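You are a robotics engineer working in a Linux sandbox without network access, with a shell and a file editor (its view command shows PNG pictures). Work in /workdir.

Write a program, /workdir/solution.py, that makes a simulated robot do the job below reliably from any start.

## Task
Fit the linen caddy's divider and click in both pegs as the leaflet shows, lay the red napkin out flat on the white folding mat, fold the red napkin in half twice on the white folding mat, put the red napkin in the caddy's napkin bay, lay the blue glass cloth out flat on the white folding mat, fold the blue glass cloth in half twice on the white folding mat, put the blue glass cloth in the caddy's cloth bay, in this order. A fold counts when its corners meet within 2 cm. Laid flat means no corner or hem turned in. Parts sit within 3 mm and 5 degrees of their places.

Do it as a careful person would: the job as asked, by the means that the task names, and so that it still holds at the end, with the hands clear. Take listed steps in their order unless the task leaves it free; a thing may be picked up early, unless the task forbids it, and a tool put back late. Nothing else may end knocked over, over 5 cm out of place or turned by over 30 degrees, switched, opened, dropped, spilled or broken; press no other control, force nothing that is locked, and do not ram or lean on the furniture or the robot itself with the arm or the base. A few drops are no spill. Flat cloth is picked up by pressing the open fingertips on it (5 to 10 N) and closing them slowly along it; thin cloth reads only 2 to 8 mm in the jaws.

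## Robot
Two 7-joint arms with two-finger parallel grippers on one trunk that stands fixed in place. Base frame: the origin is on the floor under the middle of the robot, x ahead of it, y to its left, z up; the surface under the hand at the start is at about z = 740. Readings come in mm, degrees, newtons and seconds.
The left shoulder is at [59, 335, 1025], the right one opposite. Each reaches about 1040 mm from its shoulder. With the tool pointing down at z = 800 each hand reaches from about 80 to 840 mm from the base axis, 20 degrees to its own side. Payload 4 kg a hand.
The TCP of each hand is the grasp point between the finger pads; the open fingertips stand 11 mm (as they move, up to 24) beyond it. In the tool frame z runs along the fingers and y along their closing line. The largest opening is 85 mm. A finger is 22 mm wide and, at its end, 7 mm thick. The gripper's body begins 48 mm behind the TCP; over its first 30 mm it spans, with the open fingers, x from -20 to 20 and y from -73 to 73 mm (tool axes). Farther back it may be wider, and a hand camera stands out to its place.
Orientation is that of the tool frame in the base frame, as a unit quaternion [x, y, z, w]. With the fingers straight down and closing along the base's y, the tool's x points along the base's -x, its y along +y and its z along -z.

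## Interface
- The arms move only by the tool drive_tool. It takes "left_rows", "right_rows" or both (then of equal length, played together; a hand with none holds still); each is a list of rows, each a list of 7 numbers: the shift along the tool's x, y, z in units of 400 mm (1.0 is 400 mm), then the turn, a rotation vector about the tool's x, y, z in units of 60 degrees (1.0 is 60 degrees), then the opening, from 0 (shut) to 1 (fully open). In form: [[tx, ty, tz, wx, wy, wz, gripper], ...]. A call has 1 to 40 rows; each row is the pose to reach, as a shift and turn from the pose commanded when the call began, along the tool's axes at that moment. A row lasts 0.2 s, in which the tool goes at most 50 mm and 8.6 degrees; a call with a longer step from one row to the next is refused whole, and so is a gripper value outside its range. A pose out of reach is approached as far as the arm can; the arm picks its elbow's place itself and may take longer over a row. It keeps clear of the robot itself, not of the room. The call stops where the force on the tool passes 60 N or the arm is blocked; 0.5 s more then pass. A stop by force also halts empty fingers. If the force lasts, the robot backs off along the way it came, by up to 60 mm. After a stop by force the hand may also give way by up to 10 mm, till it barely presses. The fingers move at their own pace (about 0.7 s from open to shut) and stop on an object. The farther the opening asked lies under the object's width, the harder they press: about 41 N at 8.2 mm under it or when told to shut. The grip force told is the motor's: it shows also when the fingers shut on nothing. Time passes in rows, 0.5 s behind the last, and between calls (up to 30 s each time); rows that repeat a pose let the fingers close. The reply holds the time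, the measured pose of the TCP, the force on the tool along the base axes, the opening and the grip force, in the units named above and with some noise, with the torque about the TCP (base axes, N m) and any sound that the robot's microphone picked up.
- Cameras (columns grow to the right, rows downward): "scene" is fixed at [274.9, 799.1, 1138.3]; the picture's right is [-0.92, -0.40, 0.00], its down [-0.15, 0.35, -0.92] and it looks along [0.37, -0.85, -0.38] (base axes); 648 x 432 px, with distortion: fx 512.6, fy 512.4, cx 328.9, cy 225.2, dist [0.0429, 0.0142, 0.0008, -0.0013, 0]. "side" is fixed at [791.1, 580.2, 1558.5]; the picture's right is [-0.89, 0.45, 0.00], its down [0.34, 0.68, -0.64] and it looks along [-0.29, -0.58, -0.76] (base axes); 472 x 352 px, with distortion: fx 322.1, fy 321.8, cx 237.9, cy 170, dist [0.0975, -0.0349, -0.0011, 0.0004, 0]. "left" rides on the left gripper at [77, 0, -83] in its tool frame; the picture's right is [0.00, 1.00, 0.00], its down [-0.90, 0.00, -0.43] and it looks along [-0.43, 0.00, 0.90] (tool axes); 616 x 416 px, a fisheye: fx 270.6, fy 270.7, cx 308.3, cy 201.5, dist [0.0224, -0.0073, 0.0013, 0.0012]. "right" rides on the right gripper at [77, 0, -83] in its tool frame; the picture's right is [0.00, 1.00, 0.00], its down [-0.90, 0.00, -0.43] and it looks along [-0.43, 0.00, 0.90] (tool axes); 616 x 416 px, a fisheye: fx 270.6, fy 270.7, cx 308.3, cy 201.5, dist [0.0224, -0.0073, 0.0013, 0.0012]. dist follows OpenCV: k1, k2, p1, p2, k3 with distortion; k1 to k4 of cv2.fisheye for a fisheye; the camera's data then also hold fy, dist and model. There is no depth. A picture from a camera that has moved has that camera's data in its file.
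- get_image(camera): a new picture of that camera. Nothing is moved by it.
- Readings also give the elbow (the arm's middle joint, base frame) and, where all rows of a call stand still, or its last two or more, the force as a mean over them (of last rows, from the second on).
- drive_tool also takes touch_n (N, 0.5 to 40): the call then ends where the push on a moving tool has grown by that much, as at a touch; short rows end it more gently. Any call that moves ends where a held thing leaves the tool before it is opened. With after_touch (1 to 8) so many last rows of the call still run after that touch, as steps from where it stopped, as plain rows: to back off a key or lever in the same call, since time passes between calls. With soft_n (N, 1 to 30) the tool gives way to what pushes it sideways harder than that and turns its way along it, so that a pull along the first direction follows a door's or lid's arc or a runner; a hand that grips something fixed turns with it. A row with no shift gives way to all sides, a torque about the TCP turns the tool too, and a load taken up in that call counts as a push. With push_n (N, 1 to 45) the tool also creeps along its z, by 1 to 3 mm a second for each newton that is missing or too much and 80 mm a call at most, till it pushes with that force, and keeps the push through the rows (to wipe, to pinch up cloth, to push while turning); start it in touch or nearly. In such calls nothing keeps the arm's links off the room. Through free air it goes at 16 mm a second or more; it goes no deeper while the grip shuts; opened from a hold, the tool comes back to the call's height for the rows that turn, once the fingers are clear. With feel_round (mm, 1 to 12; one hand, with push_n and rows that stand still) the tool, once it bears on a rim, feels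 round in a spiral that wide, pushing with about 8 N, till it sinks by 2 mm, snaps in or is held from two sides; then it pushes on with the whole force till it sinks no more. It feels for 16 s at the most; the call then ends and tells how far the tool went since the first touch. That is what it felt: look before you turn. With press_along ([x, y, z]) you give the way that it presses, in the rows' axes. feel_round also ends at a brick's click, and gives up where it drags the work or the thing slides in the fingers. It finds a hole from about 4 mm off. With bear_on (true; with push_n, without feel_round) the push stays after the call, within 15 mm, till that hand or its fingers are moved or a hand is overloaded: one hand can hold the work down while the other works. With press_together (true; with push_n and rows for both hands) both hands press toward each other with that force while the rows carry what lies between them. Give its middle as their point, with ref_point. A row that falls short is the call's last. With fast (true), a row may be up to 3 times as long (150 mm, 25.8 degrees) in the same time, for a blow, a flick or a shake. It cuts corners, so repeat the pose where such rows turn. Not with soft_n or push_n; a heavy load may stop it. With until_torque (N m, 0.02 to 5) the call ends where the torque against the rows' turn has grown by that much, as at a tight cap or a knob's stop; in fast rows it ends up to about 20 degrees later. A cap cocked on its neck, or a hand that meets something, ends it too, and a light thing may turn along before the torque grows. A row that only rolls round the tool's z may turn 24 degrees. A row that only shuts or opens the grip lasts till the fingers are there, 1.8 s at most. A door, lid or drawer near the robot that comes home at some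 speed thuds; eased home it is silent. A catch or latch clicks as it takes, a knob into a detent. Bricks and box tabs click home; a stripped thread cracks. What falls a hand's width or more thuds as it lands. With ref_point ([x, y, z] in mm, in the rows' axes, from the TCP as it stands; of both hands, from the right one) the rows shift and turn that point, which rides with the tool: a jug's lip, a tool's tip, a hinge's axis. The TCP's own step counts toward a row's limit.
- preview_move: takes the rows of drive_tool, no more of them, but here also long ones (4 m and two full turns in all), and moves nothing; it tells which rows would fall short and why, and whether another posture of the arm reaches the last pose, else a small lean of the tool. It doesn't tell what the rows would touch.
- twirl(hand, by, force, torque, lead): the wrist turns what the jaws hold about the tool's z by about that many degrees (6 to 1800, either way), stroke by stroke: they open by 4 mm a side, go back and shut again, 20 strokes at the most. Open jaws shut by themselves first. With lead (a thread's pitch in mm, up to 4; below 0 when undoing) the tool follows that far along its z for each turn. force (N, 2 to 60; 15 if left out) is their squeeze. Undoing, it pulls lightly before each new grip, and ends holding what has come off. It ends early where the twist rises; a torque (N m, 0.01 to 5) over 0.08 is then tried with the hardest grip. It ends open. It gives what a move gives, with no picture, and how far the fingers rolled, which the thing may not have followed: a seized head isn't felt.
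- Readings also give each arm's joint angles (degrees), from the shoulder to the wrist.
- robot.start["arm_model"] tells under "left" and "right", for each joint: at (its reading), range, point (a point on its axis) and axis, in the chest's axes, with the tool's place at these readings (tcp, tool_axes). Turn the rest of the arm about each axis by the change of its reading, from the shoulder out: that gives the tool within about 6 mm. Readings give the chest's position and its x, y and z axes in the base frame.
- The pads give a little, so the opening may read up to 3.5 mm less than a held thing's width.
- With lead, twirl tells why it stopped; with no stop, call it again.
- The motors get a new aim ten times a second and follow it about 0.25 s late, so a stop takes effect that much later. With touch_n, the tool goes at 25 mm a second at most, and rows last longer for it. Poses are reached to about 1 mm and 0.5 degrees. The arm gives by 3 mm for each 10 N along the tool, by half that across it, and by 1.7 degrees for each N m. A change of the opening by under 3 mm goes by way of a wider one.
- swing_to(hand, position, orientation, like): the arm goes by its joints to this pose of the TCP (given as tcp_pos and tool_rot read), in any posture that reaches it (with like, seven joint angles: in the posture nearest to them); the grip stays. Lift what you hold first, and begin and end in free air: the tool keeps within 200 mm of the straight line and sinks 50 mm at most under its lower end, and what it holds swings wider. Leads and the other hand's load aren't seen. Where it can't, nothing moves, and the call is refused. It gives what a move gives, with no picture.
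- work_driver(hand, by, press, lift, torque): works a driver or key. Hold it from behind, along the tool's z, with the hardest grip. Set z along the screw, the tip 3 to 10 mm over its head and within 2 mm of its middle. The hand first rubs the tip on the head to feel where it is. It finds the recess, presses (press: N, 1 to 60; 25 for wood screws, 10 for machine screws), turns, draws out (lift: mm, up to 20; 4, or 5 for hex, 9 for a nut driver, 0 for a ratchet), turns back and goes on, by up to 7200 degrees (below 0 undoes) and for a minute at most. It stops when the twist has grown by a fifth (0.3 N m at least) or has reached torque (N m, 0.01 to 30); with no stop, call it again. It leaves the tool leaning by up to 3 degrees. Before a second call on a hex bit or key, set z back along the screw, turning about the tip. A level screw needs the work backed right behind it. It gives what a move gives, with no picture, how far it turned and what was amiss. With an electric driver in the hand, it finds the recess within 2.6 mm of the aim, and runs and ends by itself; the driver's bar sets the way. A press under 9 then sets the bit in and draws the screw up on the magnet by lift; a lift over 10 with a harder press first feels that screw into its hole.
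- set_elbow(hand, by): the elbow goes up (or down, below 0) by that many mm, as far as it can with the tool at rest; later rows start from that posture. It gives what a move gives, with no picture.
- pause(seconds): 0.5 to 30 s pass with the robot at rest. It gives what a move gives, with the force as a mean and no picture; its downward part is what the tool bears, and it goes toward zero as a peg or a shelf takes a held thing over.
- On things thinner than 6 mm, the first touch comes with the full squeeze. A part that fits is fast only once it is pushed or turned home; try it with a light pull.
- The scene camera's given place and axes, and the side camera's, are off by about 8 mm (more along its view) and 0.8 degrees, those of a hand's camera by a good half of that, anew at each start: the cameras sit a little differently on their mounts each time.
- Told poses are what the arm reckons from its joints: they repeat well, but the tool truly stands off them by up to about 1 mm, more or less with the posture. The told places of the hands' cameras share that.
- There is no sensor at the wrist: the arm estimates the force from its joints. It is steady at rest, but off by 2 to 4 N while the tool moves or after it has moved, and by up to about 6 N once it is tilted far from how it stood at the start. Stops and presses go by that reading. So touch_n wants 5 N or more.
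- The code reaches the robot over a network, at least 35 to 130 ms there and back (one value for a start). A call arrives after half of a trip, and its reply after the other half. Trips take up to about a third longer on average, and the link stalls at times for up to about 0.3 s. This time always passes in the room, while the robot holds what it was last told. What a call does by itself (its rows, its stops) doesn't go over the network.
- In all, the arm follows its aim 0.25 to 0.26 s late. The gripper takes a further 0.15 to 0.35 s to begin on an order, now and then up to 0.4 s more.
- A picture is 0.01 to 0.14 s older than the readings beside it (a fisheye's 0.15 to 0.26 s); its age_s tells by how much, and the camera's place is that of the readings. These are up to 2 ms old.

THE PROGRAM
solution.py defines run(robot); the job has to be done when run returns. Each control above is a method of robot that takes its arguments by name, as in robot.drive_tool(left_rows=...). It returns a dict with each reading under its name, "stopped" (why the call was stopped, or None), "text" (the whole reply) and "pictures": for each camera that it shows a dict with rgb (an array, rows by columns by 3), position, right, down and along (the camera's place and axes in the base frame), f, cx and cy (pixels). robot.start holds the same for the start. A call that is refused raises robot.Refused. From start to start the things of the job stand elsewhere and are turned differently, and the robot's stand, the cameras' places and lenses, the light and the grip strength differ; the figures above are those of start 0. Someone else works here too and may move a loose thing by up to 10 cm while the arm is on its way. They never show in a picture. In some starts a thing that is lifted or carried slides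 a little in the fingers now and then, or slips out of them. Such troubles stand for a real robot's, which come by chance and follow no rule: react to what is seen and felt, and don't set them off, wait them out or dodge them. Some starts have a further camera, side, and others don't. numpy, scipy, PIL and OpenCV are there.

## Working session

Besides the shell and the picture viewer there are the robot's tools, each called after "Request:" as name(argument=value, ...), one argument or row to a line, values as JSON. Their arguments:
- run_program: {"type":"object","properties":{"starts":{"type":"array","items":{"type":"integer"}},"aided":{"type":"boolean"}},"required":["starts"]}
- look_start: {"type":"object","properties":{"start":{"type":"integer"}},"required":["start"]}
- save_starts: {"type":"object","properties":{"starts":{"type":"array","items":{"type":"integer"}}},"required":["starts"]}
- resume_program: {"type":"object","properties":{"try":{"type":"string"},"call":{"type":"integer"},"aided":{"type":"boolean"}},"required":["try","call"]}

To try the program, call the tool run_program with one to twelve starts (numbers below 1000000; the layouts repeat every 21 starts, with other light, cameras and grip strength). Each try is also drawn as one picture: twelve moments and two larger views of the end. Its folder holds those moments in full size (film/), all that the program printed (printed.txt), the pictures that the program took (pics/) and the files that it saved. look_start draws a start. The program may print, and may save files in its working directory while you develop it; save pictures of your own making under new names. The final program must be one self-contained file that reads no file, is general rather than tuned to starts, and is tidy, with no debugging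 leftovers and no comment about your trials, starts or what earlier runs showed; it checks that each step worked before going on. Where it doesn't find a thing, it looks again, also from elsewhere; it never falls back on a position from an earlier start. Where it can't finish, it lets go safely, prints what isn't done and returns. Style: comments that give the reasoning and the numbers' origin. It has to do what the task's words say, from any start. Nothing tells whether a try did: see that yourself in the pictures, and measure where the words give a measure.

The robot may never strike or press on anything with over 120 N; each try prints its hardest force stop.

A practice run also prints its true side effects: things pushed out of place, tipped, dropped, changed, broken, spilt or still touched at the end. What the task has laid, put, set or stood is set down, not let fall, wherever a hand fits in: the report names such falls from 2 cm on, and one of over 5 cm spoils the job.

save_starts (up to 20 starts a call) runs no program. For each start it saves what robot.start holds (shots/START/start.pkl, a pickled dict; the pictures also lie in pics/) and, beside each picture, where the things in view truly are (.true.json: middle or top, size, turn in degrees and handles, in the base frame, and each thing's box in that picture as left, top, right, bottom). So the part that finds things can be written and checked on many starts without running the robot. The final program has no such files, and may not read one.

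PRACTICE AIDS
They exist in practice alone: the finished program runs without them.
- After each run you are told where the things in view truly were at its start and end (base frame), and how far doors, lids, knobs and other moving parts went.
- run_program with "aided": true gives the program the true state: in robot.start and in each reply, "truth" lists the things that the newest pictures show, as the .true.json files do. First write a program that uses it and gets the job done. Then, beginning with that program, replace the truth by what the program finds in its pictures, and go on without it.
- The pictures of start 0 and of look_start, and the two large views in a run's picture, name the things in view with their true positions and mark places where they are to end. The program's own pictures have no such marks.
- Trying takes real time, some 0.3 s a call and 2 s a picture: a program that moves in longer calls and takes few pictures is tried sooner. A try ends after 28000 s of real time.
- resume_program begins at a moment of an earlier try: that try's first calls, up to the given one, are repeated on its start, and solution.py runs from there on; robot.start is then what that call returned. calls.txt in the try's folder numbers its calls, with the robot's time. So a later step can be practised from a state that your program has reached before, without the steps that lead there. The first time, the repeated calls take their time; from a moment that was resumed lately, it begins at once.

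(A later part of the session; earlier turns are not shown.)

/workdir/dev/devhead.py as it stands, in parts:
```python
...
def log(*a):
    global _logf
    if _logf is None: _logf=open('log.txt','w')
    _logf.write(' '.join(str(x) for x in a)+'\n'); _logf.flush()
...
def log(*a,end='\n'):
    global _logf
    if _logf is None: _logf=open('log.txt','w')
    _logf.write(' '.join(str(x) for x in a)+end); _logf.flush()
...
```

Request:
run_program(
  starts=[4307,4333,4356,4380,4404,4428,4450,4472,4479,4502,4529,4553],
  aided=true,
)

```text
start 4307: the program ran to its end; ended at 507 s after 228 calls; force stops 0; side effects: none; picture: runs/084_start4307/film.png
truly, at the start (base frame, mm): caddy divider middle [738.0, -37.0, 779.0], turned -89.0 degrees; red marker peg middle [790.0, 111.0, 754.0], turned -141.0 degrees; blue marker peg middle [710.0, 89.0, 754.0], turned 102.0 degrees; red napkin middle [448.0, -328.0, 759.0], its own corners [[470.0, -340.0, 741.0], [373.0, -248.0, 741.0], [367.0, -292.0, 741.0], [442.0, -376.0, 741.0]], 25% lying open; white folding mat top [498.0, -35.0, 742.0], turned 90.0 degrees; caddy's napkin bay top [439.0, 253.0, 744.0], turned 90.0 degrees; blue glass cloth middle [591.0, -462.0, 762.0], its own corners [[521.0, -461.0, 743.0], [561.0, -524.0, 741.0], [643.0, -514.0, 741.0], [577.0, -440.0, 741.0]], 23% lying open; caddy's cloth bay top [635.0, 253.0, 744.0], turned 90.0 degrees; linen caddy middle [537.0, 266.0, 760.0], turned 0.0 degrees; parts holder middle [721.0, -37.0, 754.0], turned -89.0 degrees
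truly, at the end (base frame, mm): caddy divider middle [538.0, 259.0, 769.0], turned -90.0 degrees; red marker peg middle [790.0, 111.0, 754.0], turned -141.0 degrees; blue marker peg middle [715.0, 142.0, 750.0], turned 158.0 degrees; red napkin middle [448.0, -328.0, 759.0], its own corners [[470.0, -340.0, 741.0], [372.0, -249.0, 741.0], [367.0, -292.0, 741.0], [442.0, -376.0, 741.0]], 26% lying open; white folding mat top [498.0, -35.0, 742.0], turned 90.0 degrees; caddy's napkin bay top [440.0, 260.0, 744.0], turned 90.0 degrees; blue glass cloth middle [635.0, 252.0, 750.0], its own corners [[547.0, 184.0, 753.0], [574.0, 192.0, 745.0], [562.0, 185.0, 745.0], [558.0, 183.0, 749.0]], 26% lying open; caddy's cloth bay top [636.0, 260.0, 744.0], turned 90.0 degrees; linen caddy middle [538.0, 273.0, 760.0], turned 0.0 degrees; test strip case middle [564.0, 545.0, 748.0], turned 5.0 degrees; descaler carton middle [439.0, 540.0, 749.0], turned -4.0 degrees
truly, parts that move: brown mailer right inner wall turns from 90 (shut) to 0 (open) degrees: 0 at the start, 0 to 0 on the way, 0 at the end; brown mailer right wall top turns from 90 (shut) to 0 (open) degrees: 0 at the start, 0 to 0 on the way, 0 at the end; brown mailer right outer wall turns from 90 (shut) to 0 (open) degrees: -0 at the start, -0 to -0 on the way, -0 at the end; brown mailer right back ear turns from 90 (shut) to 0 (open) degrees: 0 at the start, 0 to 0 on the way, 0 at the end; brown mailer right front ear turns from 90 (shut) to 0 (open) degrees: -0 at the start, -0 to -0 on the way, -0 at the end; brown mailer right lid wing turns from 90 (shut) to 0 (open) degrees: 0 at the start, 0 to 0 on the way, 0 at the end

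start 4333: the program ran to its end; ended at 527 s after 235 calls; force stops 0; side effects: none; picture: runs/084_start4333/film.png
truly, at the start (base frame, mm): caddy divider middle [675.0, -35.0, 779.0], turned -90.0 degrees; red marker peg middle [725.0, -60.0, 754.0], turned -167.0 degrees; blue marker peg middle [642.0, -238.0, 754.0], turned -154.0 degrees; red napkin middle [398.0, -328.0, 759.0], its own corners [[420.0, -340.0, 741.0], [323.0, -248.0, 741.0], [317.0, -292.0, 741.0], [392.0, -376.0, 741.0]], 25% lying open; white folding mat top [448.0, -35.0, 742.0], turned 90.0 degrees; caddy's napkin bay top [389.0, 253.0, 744.0], turned 90.0 degrees; blue glass cloth middle [541.0, -462.0, 762.0], its own corners [[471.0, -461.0, 743.0], [511.0, -524.0, 741.0], [593.0, -514.0, 741.0], [527.0, -440.0, 741.0]], 23% lying open; caddy's cloth bay top [585.0, 253.0, 744.0], turned 90.0 degrees; linen caddy middle [487.0, 266.0, 760.0], turned 0.0 degrees; parts holder middle [658.0, -35.0, 754.0], turned -90.0 degrees
truly, at the end (base frame, mm): caddy divider middle [487.0, 257.0, 769.0], turned -90.0 degrees; red marker peg middle [725.0, -60.0, 754.0], turned -167.0 degrees; blue marker peg middle [368.0, -618.0, 750.0], turned -174.0 degrees; red napkin middle [398.0, 241.0, 754.0], its own corners [[436.0, 166.0, 769.0], [455.0, 186.0, 750.0], [445.0, 172.0, 768.0], [461.0, 166.0, 745.0]], 21% lying open; white folding mat top [448.0, -35.0, 742.0], turned 90.0 degrees; caddy's napkin bay top [389.0, 258.0, 744.0], turned 90.0 degrees; blue glass cloth middle [541.0, -462.0, 762.0], its own corners [[471.0, -461.0, 743.0], [511.0, -524.0, 741.0], [593.0, -514.0, 741.0], [527.0, -440.0, 741.0]], 23% lying open; caddy's cloth bay top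 [585.0, 258.0, 744.0], turned 90.0 degrees; linen caddy middle [487.0, 271.0, 760.0], turned 0.0 degrees; descaler carton middle [389.0, 540.0, 749.0], turned -4.0 degrees; test strip case middle [514.0, 545.0, 748.0], turned 5.0 degrees
truly, parts that move: brown mailer right inner wall turns from 90 (shut) to 0 (open) degrees: 0 at the start, 0 to 0 on the way, 0 at the end; brown mailer right wall top turns from 90 (shut) to 0 (open) degrees: 0 at the start, 0 to 0 on the way, 0 at the end; brown mailer right outer wall turns from 90 (shut) to 0 (open) degrees: -0 at the start, -0 to -0 on the way, -0 at the end; brown mailer right back ear turns from 90 (shut) to 0 (open) degrees: 0 at the start, 0 to 0 on the way, 0 at the end; brown mailer right lid wing turns from 90 (shut) to 0 (open) degrees: 0 at the start, 0 to 0 on the way, 0 at the end; brown mailer right front ear turns from 90 (shut) to 0 (open) degrees: -0 at the start, -0 to -0 on the way, -0 at the end

start 4356: the program ran to its end; ended at 661 s after 303 calls; force stops 0; side effects: glass cloth is still touched; picture: runs/084_start4356/film.png
truly, at the start (base frame, mm): caddy divider middle [669.0, -20.0, 779.0], turned -89.0 degrees; red marker peg middle [487.0, -42.0, 756.0], turned 91.0 degrees; blue marker peg middle [737.0, -140.0, 754.0], turned -1.0 degrees; red napkin middle [398.0, -328.0, 759.0], its own corners [[420.0, -340.0, 741.0], [323.0, -248.0, 741.0], [317.0, -292.0, 741.0], [392.0, -376.0, 741.0]], 25% lying open; white folding mat top [448.0, -35.0, 742.0], turned 90.0 degrees; caddy's napkin bay top [389.0, 253.0, 744.0], turned 90.0 degrees; blue glass cloth middle [541.0, -462.0, 762.0], its own corners [[471.0, -461.0, 743.0], [511.0, -524.0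, 741.0], [593.0, -514.0, 741.0], [527.0, -440.0, 741.0]], 23% lying open; caddy's cloth bay top [585.0, 253.0, 744.0], turned 90.0 degrees; parts holder middle [652.0, -20.0, 754.0], turned -89.0 degrees; linen caddy middle [487.0, 266.0, 760.0], turned 0.0 degrees; leaflet middle [895.0, 99.0, 873.0], turned -96.0 degrees
truly, at the end (base frame, mm): caddy divider middle [489.0, 256.0, 769.0], turned -90.0 degrees; red marker peg middle [367.0, -840.0, 754.0], turned -101.0 degrees; blue marker peg middle [737.0, -140.0, 754.0], turned -1.0 degrees; red napkin middle [398.0, -328.0, 759.0], its own corners [[420.0, -340.0, 741.0], [323.0, -248.0, 741.0], [317.0, -292.0, 741.0], [392.0, -376.0, 741.0]], 25% lying open; white folding mat top [448.0, -35.0, 742.0], turned 90.0 degrees; caddy's napkin bay top [390.0, 258.0, 744.0], turned 90.0 degrees; blue glass cloth middle [384.0, -32.0, 746.0], its own corners [[315.0, -179.0, 750.0], [324.0, -193.0, 754.0], [317.0, 112.0, 751.0], [332.0, 121.0, 755.0]], 52% lying open; caddy's cloth bay top [586.0, 256.0, 744.0], turned 90.0 degrees; test strip case middle [514.0, 545.0, 748.0], turned 5.0 degrees; descaler carton middle [389.0, 540.0, 749.0], turned -4.0 degrees; linen caddy middle [489.0, 270.0, 760.0], turned 0.0 degrees; brown mailer right inner wall middle [412.0, 652.0, 741.0], turned to 0.0 degrees (shut 90.0, open 0.0); brown mailer right wall top middle [412.0, 689.0, 741.0], turned to 0.0 degrees (shut 90.0, open 0.0); brown mailer right outer wall middle [412.0, 727.0, 741.0], turned to -0.0 degrees (shut 90.0, open 0.0); brown mailer right back ear middle [499.0, 741.0, 741.0], turned to 0.0 degrees (shut 90.0, open 0.0); parts holder middle [654.0, -20.0, 754.0], turned -88.0 degrees
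truly, parts that move: brown mailer right inner wall turns from 90 (shut) to 0 (open) degrees: 0 at the start, 0 to 0 on the way, 0 at the end; brown mailer right wall top turns from 90 (shut) to 0 (open) degrees: 0 at the start, 0 to 0 on the way, 0 at the end; brown mailer right outer wall turns from 90 (shut) to 0 (open) degrees: -0 at the start, -0 to -0 on the way, -0 at the end; brown mailer right back ear turns from 90 (shut) to 0 (open) degrees: 0 at the start, 0 to 0 on the way, 0 at the end; brown mailer right lid wing turns from 90 (shut) to 0 (open) degrees: 0 at the start, 0 to 0 on the way, 0 at the end; brown mailer right front ear turns from 90 (shut) to 0 (open) degrees: -0 at the start, -0 to -0 on the way, -0 at the end; brown mailer back wall turns from 90 (shut) to 0 (open) degrees: -0 at the start, -0 to -0 on the way, -0 at the end

start 4380: the program ran to its end; ended at 662 s after 281 calls; force stops 0; side effects: table napkin is still touched; picture: runs/084_start4380/film.png
truly, at the start (base frame, mm): caddy divider middle [625.0, -135.0, 779.0], turned -90.0 degrees; red marker peg middle [664.0, -152.0, 754.0], turned 131.0 degrees; blue marker peg middle [619.0, -276.0, 754.0], turned -166.0 degrees; red napkin middle [348.0, -428.0, 759.0], its own corners [[370.0, -440.0, 741.0], [272.0, -348.0, 741.0], [267.0, -392.0, 741.0], [342.0, -477.0, 741.0]], 25% lying open; white folding mat top [397.0, -135.0, 742.0], turned 90.0 degrees; caddy's napkin bay top [339.0, 153.0, 744.0], turned 90.0 degrees; blue glass cloth middle [491.0, -562.0, 762.0], its own corners [[421.0, -561.0, 743.0], [460.0, -624.0, 741.0], [542.0, -614.0, 741.0], [477.0, -540.0, 741.0]], 23% lying open; caddy's cloth bay top [535.0, 153.0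, 744.0], turned 90.0 degrees; linen caddy middle [437.0, 165.0, 760.0], turned 0.0 degrees; parts holder middle [608.0, -135.0, 754.0], turned -90.0 degrees
truly, at the end (base frame, mm): caddy divider middle [437.0, 156.0, 769.0], turned -90.0 degrees; red marker peg middle [664.0, -152.0, 754.0], turned 131.0 degrees; blue marker peg middle [619.0, -276.0, 754.0], turned -166.0 degrees; red napkin middle [400.0, -141.0, 744.0], its own corners [[274.0, -274.0, 742.0], [283.0, -35.0, 758.0], [545.0, 6.0, 743.0], [540.0, -285.0, 751.0]], 95% lying open; white folding mat top [397.0, -135.0, 742.0], turned 90.0 degrees; caddy's napkin bay top [340.0, 157.0, 744.0], turned 90.0 degrees; blue glass cloth middle [491.0, -562.0, 762.0], its own corners [[421.0, -561.0, 743.0], [460.0, -624.0, 741.0], [542.0, -614.0, 741.0], [477.0, -540.0, 741.0]], 23% lying open; caddy's cloth bay top [536.0, 156.0, 744.0], turned 90.0 degrees; linen caddy middle [438.0, 169.0, 760.0], turned 0.0 degrees; parts holder middle [602.0, -135.0, 754.0], turned -90.0 degrees
truly, parts that move: brown mailer right inner wall turns from 90 (shut) to 0 (open) degrees: 0 at the start, 0 to 0 on the way, 0 at the end; brown mailer right wall top turns from 90 (shut) to 0 (open) degrees: 0 at the start, 0 to 0 on the way, 0 at the end; brown mailer right outer wall turns from 90 (shut) to 0 (open) degrees: -0 at the start, -0 to -0 on the way, -0 at the end; brown mailer right back ear turns from 90 (shut) to 0 (open) degrees: 0 at the start, 0 to 0 on the way, 0 at the end; brown mailer right lid wing turns from 90 (shut) to 0 (open) degrees: 0 at the start, 0 to 0 on the way, 0 at the end; brown mailer right front ear turns from 90 (shut) to 0 (open) degrees: -0 at the start, -0 to -0 on the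 way, -0 at the end; brown mailer lid turns from 90 (shut) to 0 (open) degrees: -0 at the start, -0 to -0 on the way, -0 at the end

start 4404: the program ran to its end; ended at 632 s after 273 calls; force stops 0; side effects: none; picture: runs/084_start4404/film.png
truly, at the start (base frame, mm): caddy divider middle [675.0, -35.0, 779.0], turned -90.0 degrees; red marker peg middle [609.0, -55.0, 752.0], turned 92.0 degrees; blue marker peg middle [685.0, -233.0, 754.0], turned -25.0 degrees; red napkin middle [398.0, -328.0, 759.0], its own corners [[420.0, -340.0, 741.0], [323.0, -248.0, 741.0], [317.0, -292.0, 741.0], [392.0, -376.0, 741.0]], 25% lying open; white folding mat top [448.0, -35.0, 742.0], turned 90.0 degrees; caddy's napkin bay top [389.0, 253.0, 744.0], turned 90.0 degrees; blue glass cloth middle [541.0, -462.0, 762.0], its own corners [[471.0, -461.0, 743.0], [511.0, -524.0, 741.0], [593.0, -514.0, 741.0], [527.0, -440.0, 741.0]], 23% lying open; caddy's cloth bay top [585.0, 253.0, 744.0], turned 90.0 degrees; linen caddy middle [487.0, 266.0, 760.0], turned 0.0 degrees; parts holder middle [658.0, -35.0, 754.0], turned -90.0 degrees
truly, at the end (base frame, mm): caddy divider middle [487.0, 259.0, 769.0], turned -90.0 degrees; red marker peg middle [278.0, -733.0, 750.0], turned 95.0 degrees; blue marker peg middle [685.0, -233.0, 754.0], turned -25.0 degrees; red napkin middle [398.0, -328.0, 759.0], its own corners [[420.0, -340.0, 741.0], [323.0, -248.0, 741.0], [317.0, -292.0, 741.0], [392.0, -376.0, 741.0]], 25% lying open; white folding mat top [448.0, -35.0, 742.0], turned 90.0 degrees; caddy's napkin bay top [389.0, 259.0, 744.0], turned 90.0 degrees; blue glass cloth middle [586.0, 259.0, 754.0], its own corners [[661.0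, 195.0, 756.0], [651.0, 203.0, 745.0], [661.0, 206.0, 748.0], [647.0, 189.0, 745.0]], 24% lying open; caddy's cloth bay top [585.0, 259.0, 744.0], turned 90.0 degrees; linen caddy middle [487.0, 272.0, 760.0], turned 0.0 degrees; test strip case middle [514.0, 545.0, 748.0], turned 5.0 degrees; descaler carton middle [389.0, 540.0, 749.0], turned -4.0 degrees
truly, parts that move: brown mailer right inner wall turns from 90 (shut) to 0 (open) degrees: 0 at the start, 0 to 0 on the way, 0 at the end; brown mailer right wall top turns from 90 (shut) to 0 (open) degrees: 0 at the start, 0 to 0 on the way, 0 at the end; brown mailer right outer wall turns from 90 (shut) to 0 (open) degrees: -0 at the start, -0 to -0 on the way, -0 at the end; brown mailer right back ear turns from 90 (shut) to 0 (open) degrees: 0 at the start, 0 to 0 on the way, 0 at the end; brown mailer right lid wing turns from 90 (shut) to 0 (open) degrees: 0 at the start, 0 to 0 on the way, 0 at the end; brown mailer right front ear turns from 90 (shut) to 0 (open) degrees: -0 at the start, -0 to -0 on the way, -0 at the end

start 4428: the program ran to its end; ended at 661 s after 288 calls; force stops 0; side effects: none; picture: runs/084_start4428/film.png
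truly, at the start (base frame, mm): caddy divider middle [725.0, -35.0, 779.0], turned -90.0 degrees; red marker peg middle [755.0, -163.0, 754.0], turned 36.0 degrees; blue marker peg middle [746.0, 119.0, 754.0], turned -7.0 degrees; red napkin middle [448.0, -328.0, 759.0], its own corners [[470.0, -340.0, 741.0], [373.0, -248.0, 741.0], [367.0, -292.0, 741.0], [442.0, -376.0, 741.0]], 25% lying open; white folding mat top [498.0, -35.0, 742.0], turned 90.0 degrees; caddy's napkin bay top [439.0, 253.0, 744.0], turned 90.0 degrees; blue glass cloth middle [591.0, -462.0, 762.0], its own corners [[521.0, -461.0, 743.0], [561.0, -524.0, 741.0], [643.0, -514.0, 741.0], [577.0, -440.0, 741.0]], 23% lying open; caddy's cloth bay top [635.0, 253.0, 744.0], turned 90.0 degrees; linen caddy middle [537.0, 266.0, 760.0], turned 0.0 degrees
truly, at the end (base frame, mm): caddy divider middle [538.0, 248.0, 769.0], turned -90.0 degrees; red marker peg middle [755.0, -163.0, 754.0], turned 36.0 degrees; blue marker peg middle [746.0, 119.0, 754.0], turned -7.0 degrees; red napkin middle [438.0, 251.0, 749.0], its own corners [[363.0, 181.0, 747.0], [385.0, 191.0, 746.0], [366.0, 192.0, 764.0], [390.0, 201.0, 758.0]], 26% lying open; white folding mat top [498.0, -35.0, 742.0], turned 90.0 degrees; caddy's napkin bay top [439.0, 247.0, 744.0], turned 90.0 degrees; blue glass cloth middle [591.0, -462.0, 762.0], its own corners [[521.0, -461.0, 743.0], [561.0, -524.0, 741.0], [643.0, -514.0, 741.0], [577.0, -440.0, 741.0]], 23% lying open; caddy's cloth bay top [635.0, 248.0, 744.0], turned 90.0 degrees; linen caddy middle [537.0, 260.0, 760.0], turned 0.0 degrees; descaler carton middle [439.0, 540.0, 749.0], turned -4.0 degrees; test strip case middle [564.0, 545.0, 748.0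], turned 5.0 degrees
truly, parts that move: brown mailer right inner wall turns from 90 (shut) to 0 (open) degrees: 0 at the start, 0 to 0 on the way, 0 at the end; brown mailer right wall top turns from 90 (shut) to 0 (open) degrees: 0 at the start, 0 to 0 on the way, 0 at the end; brown mailer right outer wall turns from 90 (shut) to 0 (open) degrees: -0 at the start, -0 to -0 on the way, -0 at the end; brown mailer right back ear turns from 90 (shut) to 0 (open) degrees: 0 at the start, 0 to 0 on the way, 0 at the end; brown mailer right front ear turns from 90 (shut) to 0 (open) degrees: -0 at the start, -0 to -0 on the way, -0 at the end; brown mailer right lid wing turns from 90 (shut) to 0 (open) degrees: 0 at the start, 0 to 0 on the way, 0 at the end

start 4450: the program ran to its end; ended at 551 s after 246 calls; force stops 0; side effects: none; picture: runs/084_start4450/film.png
truly, at the start (base frame, mm): caddy divider middle [675.0, -85.0, 779.0], turned -90.0 degrees; red marker peg middle [739.0, 128.0, 754.0], turned 74.0 degrees; blue marker peg middle [525.0, -118.0, 756.0], turned -27.0 degrees; red napkin middle [398.0, -378.0, 759.0], its own corners [[420.0, -390.0, 741.0], [323.0, -298.0, 741.0], [317.0, -342.0, 741.0], [392.0, -426.0, 741.0]], 25% lying open; white folding mat top [448.0, -85.0, 742.0], turned 90.0 degrees; caddy's napkin bay top [389.0, 203.0, 744.0], turned 90.0 degrees; blue glass cloth middle [541.0, -512.0, 762.0], its own corners [[471.0, -511.0, 743.0], [511.0, -574.0, 741.0], [593.0, -564.0, 741.0], [527.0, -490.0, 741.0]], 23% lying open; caddy's cloth bay top [585.0, 203.0, 744.0], turned 90.0 degrees; linen caddy middle [487.0, 216.0, 760.0], turned 0.0 degrees; parts holder middle [658.0, -85.0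, 754.0], turned -90.0 degrees
truly, at the end (base frame, mm): caddy divider middle [487.0, 207.0, 769.0], turned -90.0 degrees; red marker peg middle [739.0, 128.0, 754.0], turned 74.0 degrees; blue marker peg middle [380.0, -702.0, 750.0], turned -10.0 degrees; red napkin middle [398.0, -378.0, 759.0], its own corners [[420.0, -390.0, 741.0], [322.0, -299.0, 741.0], [317.0, -342.0, 741.0], [392.0, -426.0, 741.0]], 26% lying open; white folding mat top [448.0, -85.0, 742.0], turned 90.0 degrees; caddy's napkin bay top [390.0, 208.0, 744.0], turned 90.0 degrees; blue glass cloth middle [584.0, 207.0, 749.0], its own corners [[662.0, 127.0, 756.0], [664.0, 142.0, 745.0], [639.0, 127.0, 747.0], [649.0, 156.0, 747.0]], 28% lying open; caddy's cloth bay top [586.0, 207.0, 744.0], turned 90.0 degrees; linen caddy middle [488.0, 220.0, 760.0], turned 0.0 degrees; test strip case middle [514.0, 495.0, 748.0], turned 5.0 degrees; descaler carton middle [389.0, 490.0, 749.0], turned -4.0 degrees
truly, parts that move: brown mailer right inner wall turns from 90 (shut) to 0 (open) degrees: 0 at the start, 0 to 0 on the way, 0 at the end; brown mailer right wall top turns from 90 (shut) to 0 (open) degrees: 0 at the start, 0 to 0 on the way, 0 at the end; brown mailer right outer wall turns from 90 (shut) to 0 (open) degrees: -0 at the start, -0 to -0 on the way, -0 at the end; brown mailer right back ear turns from 90 (shut) to 0 (open) degrees: 0 at the start, 0 to 0 on the way, 0 at the end; brown mailer right lid wing turns from 90 (shut) to 0 (open) degrees: 0 at the start, 0 to 0 on the way, 0 at the end; brown mailer right front ear turns from 90 (shut) to 0 (open) degrees: -0 at the start, -0 to -0 on the way, -0 at the end; brown mailer back wall turns from 90 (shut)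 to 0 (open) degrees: -0 at the start, -0 to -0 on the way, -0 at the end; brown mailer lid turns from 90 (shut) to 0 (open) degrees: -0 at the start, -0 to -0 on the way, -0 at the end

start 4472: the program ran to its end; ended at 544 s after 225 calls; force stops 0; side effects: none; picture: runs/084_start4472/film.png
truly, at the start (base frame, mm): caddy divider middle [718.0, -83.0, 779.0], turned -90.0 degrees; red marker peg middle [772.0, -58.0, 754.0], turned -129.0 degrees; blue marker peg middle [729.0, -262.0, 754.0], turned -54.0 degrees; red napkin middle [448.0, -428.0, 759.0], its own corners [[470.0, -440.0, 741.0], [373.0, -348.0, 741.0], [367.0, -392.0, 741.0], [442.0, -476.0, 741.0]], 25% lying open; white folding mat top [498.0, -135.0, 742.0], turned 90.0 degrees; caddy's napkin bay top [439.0, 153.0, 744.0], turned 90.0 degrees; blue glass cloth middle [591.0, -562.0, 762.0], its own corners [[521.0, -561.0, 743.0], [561.0, -624.0, 741.0], [643.0, -614.0, 741.0], [577.0, -540.0, 741.0]], 23% lying open; caddy's cloth bay top [635.0, 153.0, 744.0], turned 90.0 degrees; linen caddy middle [537.0, 166.0, 760.0], turned 0.0 degrees; parts holder middle [701.0, -83.0, 754.0], turned -90.0 degrees
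truly, at the end (base frame, mm): caddy divider middle [537.0, 157.0, 769.0], turned -90.0 degrees; red marker peg middle [772.0, -58.0, 754.0], turned -129.0 degrees; blue marker peg middle [729.0, -262.0, 754.0], turned -54.0 degrees; red napkin middle [440.0, 147.0, 753.0], its own corners [[520.0, 83.0, 746.0], [467.0, 63.0, 745.0], [497.0, 78.0, 750.0], [479.0, 63.0, 745.0]], 21% lying open; white folding mat top [498.0, -135.0, 742.0], turned 90.0 degrees; caddy's napkin bay top [439.0, 157.0, 744.0], turned 90.0 degrees; blue glass cloth middle [591.0, -562.0, 762.0], its own corners [[521.0, -561.0, 743.0], [561.0, -624.0, 741.0], [643.0, -614.0, 741.0], [577.0, -540.0, 741.0]], 23% lying open; caddy's cloth bay top [635.0, 158.0, 744.0], turned 90.0 degrees; linen caddy middle [537.0, 170.0, 760.0], turned 0.0 degrees; descaler carton middle [439.0, 440.0, 749.0], turned -4.0 degrees; test strip case middle [564.0, 445.0, 748.0], turned 5.0 degrees
truly, parts that move: brown mailer right inner wall turns from 90 (shut) to 0 (open) degrees: 0 at the start, 0 to 0 on the way, 0 at the end; brown mailer right wall top turns from 90 (shut) to 0 (open) degrees: 0 at the start, 0 to 0 on the way, 0 at the end; brown mailer right outer wall turns from 90 (shut) to 0 (open) degrees: -0 at the start, -0 to -0 on the way, -0 at the end; brown mailer right back ear turns from 90 (shut) to 0 (open) degrees: 0 at the start, 0 to 0 on the way, 0 at the end; brown mailer right lid wing turns from 90 (shut) to 0 (open) degrees: 0 at the start, 0 to 0 on the way, 0 at the end; brown mailer right front ear turns from 90 (shut) to 0 (open) degrees: -0 at the start, -0 to -0 on the way, -0 at the end

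start 4479: the program ran to its end; ended at 664 s after 296 calls; force stops 0; side effects: glass cloth is still touched; picture: runs/084_start4479/film.png
truly, at the start (base frame, mm): caddy divider middle [720.0, -19.0, 779.0], turned -89.0 degrees; red marker peg middle [789.0, 12.0, 754.0], turned 161.0 degrees; blue marker peg middle [796.0, -65.0, 754.0], turned -132.0 degrees; red napkin middle [448.0, -328.0, 759.0], its own corners [[470.0, -340.0, 741.0], [373.0, -248.0, 741.0], [367.0, -292.0, 741.0], [442.0, -376.0, 741.0]], 25% lying open; white folding mat top [498.0, -35.0, 742.0], turned 90.0 degrees; caddy's napkin bay top [439.0, 253.0, 744.0], turned 90.0 degrees; blue glass cloth middle [591.0, -462.0, 762.0], its own corners [[521.0, -461.0, 743.0], [561.0, -524.0, 741.0], [643.0, -514.0, 741.0], [577.0, -440.0, 741.0]], 23% lying open; caddy's cloth bay top [635.0, 253.0, 744.0], turned 90.0 degrees; linen caddy middle [537.0, 266.0, 760.0], turned 0.0 degrees; parts holder middle [703.0, -19.0, 754.0], turned -89.0 degrees
truly, at the end (base frame, mm): caddy divider middle [537.0, 248.0, 769.0], turned -90.0 degrees; red marker peg middle [789.0, 12.0, 754.0], turned 161.0 degrees; blue marker peg middle [796.0, -65.0, 754.0], turned -132.0 degrees; red napkin middle [448.0, -328.0, 759.0], its own corners [[470.0, -340.0, 741.0], [373.0, -248.0, 741.0], [367.0, -292.0, 741.0], [442.0, -376.0, 741.0]], 25% lying open; white folding mat top [498.0, -35.0, 742.0], turned 90.0 degrees; caddy's napkin bay top [439.0, 248.0, 744.0], turned 90.0 degrees; blue glass cloth middle [452.0, 42.0, 749.0], its own corners [[411.0, 95.0, 773.0], [395.0, 83.0, 778.0], [396.0, 118.0, 754.0], [383.0, 115.0, 743.0]], 26% lying open; caddy's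 cloth bay top [635.0, 248.0, 744.0], turned 90.0 degrees; linen caddy middle [537.0, 260.0, 760.0], turned 0.0 degrees; parts holder middle [703.0, -19.0, 754.0], turned -88.0 degrees
truly, parts that move: brown mailer right inner wall turns from 90 (shut) to 0 (open) degrees: 0 at the start, 0 to 0 on the way, 0 at the end; brown mailer right wall top turns from 90 (shut) to 0 (open) degrees: 0 at the start, 0 to 0 on the way, 0 at the end; brown mailer right outer wall turns from 90 (shut) to 0 (open) degrees: -0 at the start, -0 to -0 on the way, -0 at the end; brown mailer right back ear turns from 90 (shut) to 0 (open) degrees: 0 at the start, 0 to 0 on the way, 0 at the end; brown mailer right front ear turns from 90 (shut) to 0 (open) degrees: -0 at the start, -0 to -0 on the way, -0 at the end; brown mailer right lid wing turns from 90 (shut) to 0 (open) degrees: 0 at the start, 0 to 0 on the way, 0 at the end

start 4502: the program ran to its end; ended at 539 s after 256 calls; force stops 0; side effects: none; picture: runs/084_start4502/film.png
truly, at the start (base frame, mm): caddy divider middle [718.0, -96.0, 779.0], turned -89.0 degrees; red marker peg middle [721.0, -231.0, 754.0], turned 170.0 degrees; blue marker peg middle [798.0, -93.0, 754.0], turned -102.0 degrees; red napkin middle [448.0, -378.0, 759.0], its own corners [[470.0, -390.0, 741.0], [373.0, -298.0, 741.0], [367.0, -342.0, 741.0], [442.0, -426.0, 741.0]], 25% lying open; white folding mat top [498.0, -85.0, 742.0], turned 90.0 degrees; caddy's napkin bay top [439.0, 203.0, 744.0], turned 90.0 degrees; blue glass cloth middle [591.0, -512.0, 762.0], its own corners [[521.0, -511.0, 743.0], [561.0, -574.0, 741.0], [643.0, -564.0, 741.0], [577.0, -490.0, 741.0]], 23% lying open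; caddy's cloth bay top [635.0, 203.0, 744.0], turned 90.0 degrees; linen caddy middle [537.0, 216.0, 760.0], turned 0.0 degrees; parts holder middle [701.0, -97.0, 754.0], turned -89.0 degrees
truly, at the end (base frame, mm): caddy divider middle [537.0, 208.0, 769.0], turned -90.0 degrees; red marker peg middle [721.0, -231.0, 754.0], turned 170.0 degrees; blue marker peg middle [798.0, -93.0, 754.0], turned -102.0 degrees; red napkin middle [444.0, 192.0, 750.0], its own corners [[518.0, 123.0, 746.0], [498.0, 126.0, 748.0], [497.0, 120.0, 758.0], [503.0, 121.0, 745.0]], 24% lying open; white folding mat top [498.0, -85.0, 742.0], turned 90.0 degrees; caddy's napkin bay top [440.0, 209.0, 744.0], turned 90.0 degrees; blue glass cloth middle [591.0, -512.0, 762.0], its own corners [[521.0, -511.0, 743.0], [561.0, -574.0, 741.0], [643.0, -564.0, 741.0], [577.0, -490.0, 741.0]], 23% lying open; caddy's cloth bay top [636.0, 209.0, 744.0], turned 90.0 degrees; linen caddy middle [538.0, 221.0, 760.0], turned 0.0 degrees; descaler carton middle [439.0, 490.0, 749.0], turned -4.0 degrees; test strip case middle [564.0, 495.0, 748.0], turned 5.0 degrees
truly, parts that move: brown mailer right inner wall turns from 90 (shut) to 0 (open) degrees: 0 at the start, 0 to 0 on the way, 0 at the end; brown mailer right wall top turns from 90 (shut) to 0 (open) degrees: 0 at the start, 0 to 0 on the way, 0 at the end; brown mailer right outer wall turns from 90 (shut) to 0 (open) degrees: -0 at the start, -0 to -0 on the way, -0 at the end; brown mailer right back ear turns from 90 (shut) to 0 (open) degrees: 0 at the start, 0 to 0 on the way, 0 at the end; brown mailer right lid wing turns from 90 (shut) to 0 (open) degrees: 0 at the start, 0 to 0 on the way, 0 at the end; brown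 mailer right front ear turns from 90 (shut) to 0 (open) degrees: -0 at the start, -0 to -0 on the way, -0 at the end; brown mailer front wall turns from 90 (shut) to 0 (open) degrees: 0 at the start, 0 to 0 on the way, 0 at the end

start 4529: the program ran to its end; ended at 662 s after 287 calls; force stops 0; side effects: none; picture: runs/084_start4529/film.png
truly, at the start (base frame, mm): caddy divider middle [784.0, 15.0, 779.0], turned -98.0 degrees; red marker peg middle [648.0, -79.0, 756.0], turned -107.0 degrees; blue marker peg middle [809.0, -179.0, 754.0], turned 153.0 degrees; red napkin middle [498.0, -328.0, 759.0], its own corners [[520.0, -340.0, 741.0], [423.0, -248.0, 741.0], [417.0, -292.0, 741.0], [492.0, -376.0, 741.0]], 25% lying open; white folding mat top [548.0, -35.0, 742.0], turned 90.0 degrees; caddy's napkin bay top [489.0, 253.0, 744.0], turned 90.0 degrees; blue glass cloth middle [641.0, -462.0, 762.0], its own corners [[571.0, -461.0, 743.0], [611.0, -524.0, 741.0], [693.0, -514.0, 741.0], [627.0, -440.0, 741.0]], 23% lying open; caddy's cloth bay top [685.0, 253.0, 744.0], turned 90.0 degrees; linen caddy middle [587.0, 266.0, 760.0], turned 0.0 degrees
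truly, at the end (base frame, mm): caddy divider middle [589.0, 257.0, 769.0], turned -90.0 degrees; red marker peg middle [477.0, -806.0, 750.0], turned -150.0 degrees; blue marker peg middle [809.0, -179.0, 754.0], turned 153.0 degrees; red napkin middle [498.0, -328.0, 759.0], its own corners [[520.0, -340.0, 741.0], [422.0, -248.0, 741.0], [417.0, -292.0, 741.0], [492.0, -376.0, 741.0]], 26% lying open; white folding mat top [548.0, -35.0, 742.0], turned 90.0 degrees; caddy's napkin bay top [490.0, 258.0, 744.0], turned 90.0 degrees; blue glass cloth middle [492.0, -113.0, 748.0], its own corners [[422.0, -195.0, 743.0], [424.0, -187.0, 755.0], [429.0, -192.0, 752.0], [445.0, -177.0, 749.0]], 26% lying open; caddy's cloth bay top [686.0, 257.0, 744.0], turned 90.0 degrees; parts holder middle [767.0, 17.0, 754.0], turned -98.0 degrees; linen caddy middle [588.0, 270.0, 760.0], turned 0.0 degrees
truly, parts that move: brown mailer right inner wall turns from 90 (shut) to 0 (open) degrees: 0 at the start, 0 to 0 on the way, 0 at the end; brown mailer right wall top turns from 90 (shut) to 0 (open) degrees: 0 at the start, 0 to 0 on the way, 0 at the end; brown mailer right outer wall turns from 90 (shut) to 0 (open) degrees: -0 at the start, -0 to -0 on the way, -0 at the end; brown mailer right front ear turns from 90 (shut) to 0 (open) degrees: -0 at the start, -0 to -0 on the way, -0 at the end; brown mailer right back ear turns from 90 (shut) to 0 (open) degrees: 0 at the start, 0 to 0 on the way, 0 at the end

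start 4553: the program ran to its end; ended at 578 s after 270 calls; force stops 0; side effects: none; picture: runs/084_start4553/film.png
truly, at the start (base frame, mm): caddy divider middle [777.0, -136.0, 779.0], turned -93.0 degrees; red marker peg middle [601.0, -160.0, 756.0], turned 90.0 degrees; blue marker peg middle [607.0, -221.0, 756.0], turned -49.0 degrees; red napkin middle [498.0, -428.0, 759.0], its own corners [[520.0, -440.0, 741.0], [423.0, -348.0, 741.0], [417.0, -392.0, 741.0], [492.0, -476.0, 741.0]], 25% lying open; white folding mat top [548.0, -135.0, 742.0], turned 90.0 degrees; caddy's napkin bay top [489.0, 153.0, 744.0], turned 90.0 degrees; blue glass cloth middle [641.0, -562.0, 762.0], its own corners [[571.0, -561.0, 743.0], [611.0, -624.0, 741.0], [693.0, -614.0, 741.0], [627.0, -540.0, 741.0]], 23% lying open; caddy's cloth bay top [685.0, 153.0, 744.0], turned 90.0 degrees; linen caddy middle [587.0, 166.0, 760.0], turned 0.0 degrees
truly, at the end (base frame, mm): caddy divider middle [587.0, 157.0, 769.0], turned -90.0 degrees; red marker peg middle [462.0, -665.0, 754.0], turned -84.0 degrees; blue marker peg middle [604.0, -338.0, 750.0], turned -15.0 degrees; red napkin middle [490.0, 146.0, 749.0], its own corners [[423.0, 78.0, 745.0], [418.0, 66.0, 749.0], [411.0, 65.0, 750.0], [422.0, 88.0, 745.0]], 27% lying open; white folding mat top [548.0, -135.0, 742.0], turned 90.0 degrees; caddy's napkin bay top [490.0, 157.0, 744.0], turned 90.0 degrees; blue glass cloth middle [641.0, -562.0, 762.0], its own corners [[571.0, -561.0, 743.0], [611.0, -624.0, 741.0], [693.0, -614.0, 741.0], [627.0, -540.0, 741.0]], 23% lying open; caddy's cloth bay top [686.0, 157.0, 744.0], turned 90.0 degrees; linen caddy middle [588.0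, 170.0, 760.0], turned 0.0 degrees; descaler carton middle [489.0, 440.0, 749.0], turned -4.0 degrees; test strip case middle [614.0, 445.0, 748.0], turned 5.0 degrees
truly, parts that move: brown mailer right inner wall turns from 90 (shut) to 0 (open) degrees: 0 at the start, 0 to 0 on the way, 0 at the end; brown mailer right wall top turns from 90 (shut) to 0 (open) degrees: 0 at the start, 0 to 0 on the way, 0 at the end; brown mailer right outer wall turns from 90 (shut) to 0 (open) degrees: -0 at the start, -0 to -0 on the way, -0 at the end; brown mailer right front ear turns from 90 (shut) to 0 (open) degrees: -0 at the start, -0 to -0 on the way, -0 at the end; brown mailer right back ear turns from 90 (shut) to 0 (open) degrees: 0 at the start, 0 to 0 on the way, 0 at the end; brown mailer right lid wing turns from 90 (shut) to 0 (open) degrees: 0 at the start, 0 to 0 on the way, 0 at the end; brown mailer lid turns from 90 (shut) to 0 (open) degrees: -0 at the start, -0 to -0 on the way, -0 at the end; brown mailer tuck flap turns from 90 (shut) to 0 (open) degrees: -0 at the start, -0 to -0 on the way, -0 at the end
```

```bash
cd /workdir; cat > dev/sum.sh <<'E'
for d in runs/$1_*; do echo "== ${d: -4} $(grep -m1 -oE '^LOOK 1 [a-z]+' $d/log.txt | cut -c8-)"; grep -E "needs doing|Carrying|Fitting|Smoothing|Laying out|FLAT|^ONCE|^TWICE|^STOWED|  (laid|free|bay [0-9a-z]+) t|Traceback|ENOUGH|Error" $d/log.txt | sed -E 's/ sides \[[^]]*\]//; s/(FLAT t[0-9]+).*/\1/; s/ top [0-9]+//; s/ SPREAD//; s/ L2-4//; s/, /,/g; s/^ +//; s/ahead //g; s/(STOWED.*3d [0-9]+).* in bay/\1/; s/(bay [0-9]+) t[0-9]+/\1/' | cut -c1-110; done
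E
bash dev/sum.sh 084
```

```text
== 4307 blue
FLAT t290
laid t317 l(-25 in 32 z 16/1) r(-13 in 1 z 8/1)
ONCE t=335 l(-7 in 13 z 11/1) r(-13 in -4 z 3/1)
ONCE t=371 l(-4 in 10 z 10/1) r(-3 in -5 z 1/1)
laid t406 3d 17 [[-5,1],[-7,0],[-7,-9]] z [1,2,11,13]
TWICE t=428 xy 6 3d 13 [[-4,1],[-6,1],[-1,0]] z [1,2,9,14]
TWICE t=446 xy 13 3d 17 [[0,6],[2,9],[3,13]] z [1,1,8,12]
free t485 3d 34 [[-10,14],[-14,14],[-21,25]] z [3,3,10,12]
STOWED t=494 xy 33 3d 34 [-89. -67.] [81. 79.]
bay 0 3d 34 [[-10,14],[-14,14],[-22,24]] z [3,3,10,14]
bay 7 3d 34 [[-10,14],[-13,14],[-20,25]] z [3,3,10,14]
bay 14 3d 32 [[-8,14],[-10,15],[-12,27]] z [3,3,11,15]
bay 21 3d 29 [[-2,13],[-4,14],[-6,26]] z [3,3,12,16]
bay 28 3d 29 [[5,13],[5,14],[2,26]] z [3,3,9,15]
bay off t505 3d 29 [[7,12],[8,16],[7,27]] z [3,3,7,11]
STOWED t=507 xy 28 3d 29 [-90. -82.] [82. 67.]
== 4333 red
FLAT t270
laid t295 l(-7 in 28 z 6/4) r(-18 in -12 z 12/12)
ONCE t=313 l(9 in 15 z 1/4) r(-14 in -10 z 10/11)
ONCE t=354 l(11 in 15 z 1/4) r(-6 in -11 z 13/8)
ONCE t=368 l(3 in 12 z 1/5) r(-6 in -11 z 13/8)
laid t413 3d 38 [[-17,12],[-13,-17],[-37,-9]] z [4,1,14,9]
TWICE t=428 xy 39 3d 39 [[-18,14],[-7,-5],[-39,-3]] z [4,1,11,8]
TWICE t=452 xy 31 3d 31 [[-9,14],[5,-7],[-26,-3]] z [2,1,7,7]
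free t495 3d 43 [[4,21],[-3,9],[-27,19]] z [40,6,32,12]
STOWED t=507 xy 33 3d 43 [-60. -74.] [76. 75.]
bay 0 3d 42 [[17,22],[-1,9],[-13,17]] z [42,11,34,11]
bay 7 3d 43 [[25,22],[0,9],[-2,17]] z [41,14,33,9]
bay 14 3d 39 [[19,23],[0,8],[-3,16]] z [34,9,25,8]
bay 21 3d 38 [[15,24],[-1,8],[-5,16]] z [34,8,26,9]
bay 28 3d 35 [[11,24],[-5,9],[-8,18]] z [34,12,29,11]
bay off t521 3d 35 [[-1,25],[-6,9],[-21,18]] z [27,3,26,8]
STOWED t=527 xy 28 3d 35 [-62. -97.] [81. 66.]
== 4356 blue
Fitting the divider: it slid from the fingers.
Fitting the divider: the fingers missed the divider.
FLAT t601
laid t635 l(-22 in -1 z 10/8) r(-1 in 13 z 6/14)
ONCE t=653 l(-17 in -9 z 13/8) r(9 in 14 z 8/12)
ENOUGH
== 4380 red
Fitting the divider: it slid from the fingers.
FLAT t637
ENOUGH
== 4404 blue
Laying out the blue cloth: it slid from the fingers.
FLAT t394
laid t420 l(-4 in 32 z 13/1) r(-24 in 16 z 14/1)
ONCE t=438 l(11 in 21 z 11/1) r(-13 in -0 z 9/1)
ONCE t=453 l(7 in 33 z 13/1) r(-20 in -8 z 8/1)
ONCE t=468 l(-1 in 26 z 15/1) r(-20 in -7 z 8/1)
ONCE t=490 l(2 in 27 z 14/1) r(-19 in -7 z 8/1)
laid t532 3d 30 [[-21,8],[-7,-15],[-22,-16]] z [1,11,10,14]
TWICE t=547 xy 26 3d 27 [[-20,8],[-3,-12],[-17,-9]] z [1,10,4,13]
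TWICE t=565 xy 25 3d 26 [[-16,11],[4,-4],[-10,5]] z [1,7,1,12]
free t609 3d 28 [[-10,9],[-1,0],[-20,17]] z [3,7,7,12]
STOWED t=618 xy 26 3d 28 [-77. -65.] [88. 91.]
bay 0 3d 26 [[-10,9],[-1,0],[-17,16]] z [3,8,7,14]
bay 7 3d 24 [[-9,9],[1,-3],[-14,13]] z [3,7,6,15]
bay 14 3d 20 [[-9,9],[2,-4],[-9,11]] z [4,7,7,14]
bay 21 3d 20 [[-6,10],[7,-2],[-3,11]] z [4,7,6,17]
bay 28 3d 22 [[-5,11],[13,-2],[4,12]] z [3,6,4,14]
bay off t629 3d 22 [[-4,10],[14,-3],[7,11]] z [3,6,3,14]
STOWED t=632 xy 22 3d 22 [-79. -76.] [80. 74.]
== 4428 red
FLAT t363
laid t388 l(7 in 14 z 7/1) r(-31 in 5 z 2/5)
ONCE t=406 l(12 in 15 z 1/1) r(-29 in 1 z 2/5)
ONCE t=420 l(3 in 12 z 3/1) r(-29 in 1 z 2/5)
ONCE t=445 l(11 in 12 z 2/1) r(-18 in 3 z 2/2)
ONCE t=487 l(14 in 7 z 1/1) r(-18 in 4 z 2/2)
ONCE t=501 l(12 in 8 z 1/1) r(-18 in 4 z 2/2)
ONCE t=522 l(13 in 7 z 1/1) r(-19 in 4 z 2/2)
laid t575 3d 49 [[-8,-20],[-11,-8],[-29,-38]] z [1,2,19,13]
TWICE t=597 xy 38 3d 40 [[-8,-20],[-8,-2],[-23,-30]] z [1,2,19,13]
TWICE t=616 xy 27 3d 28 [[-6,-19],[-2,5],[-13,-20]] z [1,2,16,15]
free t651 3d 35 [[-9,-22],[-11,-3],[-19,-28]] z [5,4,22,16]
ENOUGH
== 4450 blue
FLAT t259
laid t300 l(-26 in -14 z 4/6) r(-10 in 33 z 13/4)
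ONCE t=318 l(-28 in -20 z 2/6) r(2 in 32 z 9/4)
ONCE t=364 l(-14 in -20 z 1/6) r(10 in 34 z 12/3)
ONCE t=380 l(-13 in -20 z 1/6) r(6 in 31 z 9/4)
ONCE t=395 l(-13 in -20 z 1/6) r(-1 in 26 z 10/3)
laid t454 3d 32 [[19,-14],[-1,-6],[4,-32]] z [6,1,10,8]
TWICE t=470 xy 27 3d 27 [[22,-15],[3,0],[13,-19]] z [4,1,3,9]
TWICE t=490 xy 28 3d 28 [[25,-11],[5,8],[23,-5]] z [2,2,1,8]
free t530 3d 30 [[21,-7],[2,16],[11,14]] z [4,5,3,15]
STOWED t=538 xy 30 3d 30 [-81. -76.] [82. 93.]
bay 0 3d 30 [[20,-7],[1,16],[10,14]] z [3,5,3,16]
bay 7 3d 30 [[20,-7],[1,16],[9,17]] z [4,5,3,17]
bay 14 3d 29 [[20,-7],[2,16],[11,16]] z [3,6,3,21]
bay 21 3d 31 [[24,-8],[7,18],[20,17]] z [2,6,3,19]
bay 28 3d 36 [[29,-8],[12,18],[28,16]] z [2,5,3,18]
bay off t548 3d 33 [[29,-10],[14,15],[29,13]] z [5,5,3,14]
STOWED t=551 xy 32 3d 33 [-80. -84.] [81. 86.]
== 4472 red
FLAT t304
laid t332 l(10 in 17 z 11/1) r(-30 in 4 z 10/1)
ONCE t=350 l(18 in 20 z 7/1) r(-25 in -5 z 16/1)
ONCE t=364 l(-1 in 17 z 12/1) r(-25 in -3 z 16/1)
ONCE t=384 l(6 in 17 z 10/1) r(-23 in -4 z 16/1)
laid t432 3d 34 [[-25,19],[-12,-7],[-32,-9]] z [1,8,3,9]
TWICE t=450 xy 32 3d 32 [[-25,19],[-2,-3],[-27,7]] z [1,8,3,11]
TWICE t=468 xy 38 3d 38 [[-25,19],[4,-5],[-20,8]] z [1,7,1,14]
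free t510 3d 67 [[-23,31],[-10,16],[-41,53]] z [3,12,15,4]
STOWED t=525 xy 67 3d 67 [-62. -84.] [82. 77.]
bay 0 3d 68 [[-24,31],[-11,15],[-42,53]] z [3,12,16,4]
bay 7 3d 66 [[-23,31],[-8,14],[-38,54]] z [3,12,17,4]
bay 14 3d 63 [[-23,31],[-3,14],[-31,55]] z [2,12,13,4]
bay 21 3d 61 [[-16,30],[1,13],[-27,55]] z [3,7,4,4]
bay 28 3d 59 [[-17,29],[0,12],[-24,54]] z [3,7,2,5]
bay off t538 3d 57 [[-16,29],[0,12],[-22,52]] z [3,8,3,4]
STOWED t=544 xy 57 3d 57 [-65. -92.] [78. 69.]
== 4479 blue
246:0.0(2.3 2.3) 256:-0.6(2.3 2.3) 266:-0.6(2.3 2.3) 275:-1.3(2.3 2.3) 286:-0.5(2.3 2.3) 295:0.7(2.3 2.3) 304:
FLAT t524
laid t567 l(-22 in -4 z 14/1) r(-27 in 30 z 9/1)
ONCE t=586 l(-22 in -11 z 8/1) r(-13 in 20 z 17/1)
ONCE t=626 l(-12 in -9 z 8/1) r(-7 in 19 z 17/1)
ENOUGH
== 4502 red
FLAT t252
laid t283 l(-19 in 22 z 12/1) r(-30 in 8 z 10/1)
ONCE t=301 l(-2 in 19 z 6/1) r(-27 in 2 z 13/1)
ONCE t=314 l(-2 in 21 z 7/1) r(-27 in 2 z 13/1)
ONCE t=328 l(0 in 26 z 6/1) r(-30 in -5 z 13/1)
ONCE t=374 l(32 in 24 z 1/1) r(-9 in -8 z 13/1)
ONCE t=388 l(9 in 17 z 1/1) r(-9 in -0 z 14/1)
laid t435 3d 44 [[-13,13],[-31,-10],[-38,-16]] z [1,2,8,17]
TWICE t=453 xy 36 3d 37 [[-14,14],[-25,-6],[-29,-19]] z [1,2,5,7]
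TWICE t=476 xy 32 3d 33 [[-8,19],[-13,-3],[-6,-13]] z [1,1,4,8]
free t513 3d 27 [[-11,15],[-24,-1],[-24,-3]] z [3,4,6,14]
STOWED t=520 xy 24 3d 27 [-72. -85.] [77. 75.]
bay 0 3d 27 [[-10,15],[-25,0],[-25,-3]] z [3,8,6,13]
bay 7 3d 25 [[-10,15],[-24,-1],[-23,-4]] z [3,7,5,13]
bay 14 3d 21 [[-2,14],[-15,-1],[-13,-3]] z [3,7,5,13]
bay 21 3d 21 [[-3,15],[-9,-2],[-6,-4]] z [3,5,5,13]
bay 28 3d 21 [[-1,15],[-5,-2],[0,-4]] z [3,5,5,13]
bay off t533 3d 24 [[-2,15],[-5,-5],[1,-6]] z [3,4,6,16]
STOWED t=539 xy 21 3d 24 [-72. -94.] [78. 68.]
== 4529 blue
FLAT t286
laid t311 l(1 in 14 z 2/6) r(-34 in 15 z 11/1)
ONCE t=330 l(8 in 23 z 1/6) r(1 in -3 z 18/1)
ONCE t=346 l(9 in 23 z 1/6) r(-12 in -4 z 19/1)
ONCE t=362 l(13 in 21 z 1/6) r(-12 in -4 z 19/1)
The blue cloth needs doing again: the fingers missed the cloth.
FLAT t517
laid t545 l(1 in 8 z 17/10) r(-20 in 10 z 12/1)
ONCE t=562 l(6 in 3 z 8/8) r(-10 in 1 z 16/1)
ONCE t=594 l(6 in -0 z 9/8) r(-5 in 3 z 16/1)
laid t635 3d 36 [[-11,-4],[-10,-9],[-22,-28]] z [1,16,12,8]
TWICE t=657 xy 29 3d 30 [[-8,-2],[-3,-7],[-18,-23]] z [1,13,10,7]
ENOUGH
== 4553 red
Laying out the red cloth: it slid from the fingers.
FLAT t369
laid t395 l(-5 in 21 z 2/3) r(-8 in -7 z 5/1)
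ONCE t=410 l(2 in 18 z 3/2) r(-6 in -11 z 1/1)
ONCE t=446 l(-1 in 14 z 3/2) r(-2 in -10 z 1/1)
laid t482 3d 26 [[5,-3],[-16,-13],[-14,-14]] z [1,1,12,9]
TWICE t=500 xy 13 3d 15 [[6,-2],[-7,-3],[-6,-6]] z [1,1,9,8]
TWICE t=519 xy 13 3d 15 [[7,0],[3,8],[1,12]] z [1,1,8,8]
free t554 3d 19 [[4,-1],[-4,5],[-8,13]] z [3,3,11,8]
STOWED t=562 xy 18 3d 19 [-84. -75.] [79. 83.]
bay 0 3d 19 [[4,-1],[-4,4],[-8,12]] z [3,3,12,11]
bay 7 3d 18 [[4,-1],[-2,4],[-5,12]] z [2,3,11,11]
bay 14 3d 16 [[4,-1],[7,5],[4,13]] z [2,3,10,10]
bay 21 3d 19 [[7,-1],[15,4],[13,12]] z [3,2,9,9]
bay 28 3d 23 [[10,-1],[21,4],[19,13]] z [3,3,9,9]
bay off t574 3d 26 [[10,-1],[22,5],[23,12]] z [3,3,7,8]
STOWED t=578 xy 25 3d 26 [-84. -94.] [80. 67.]
```

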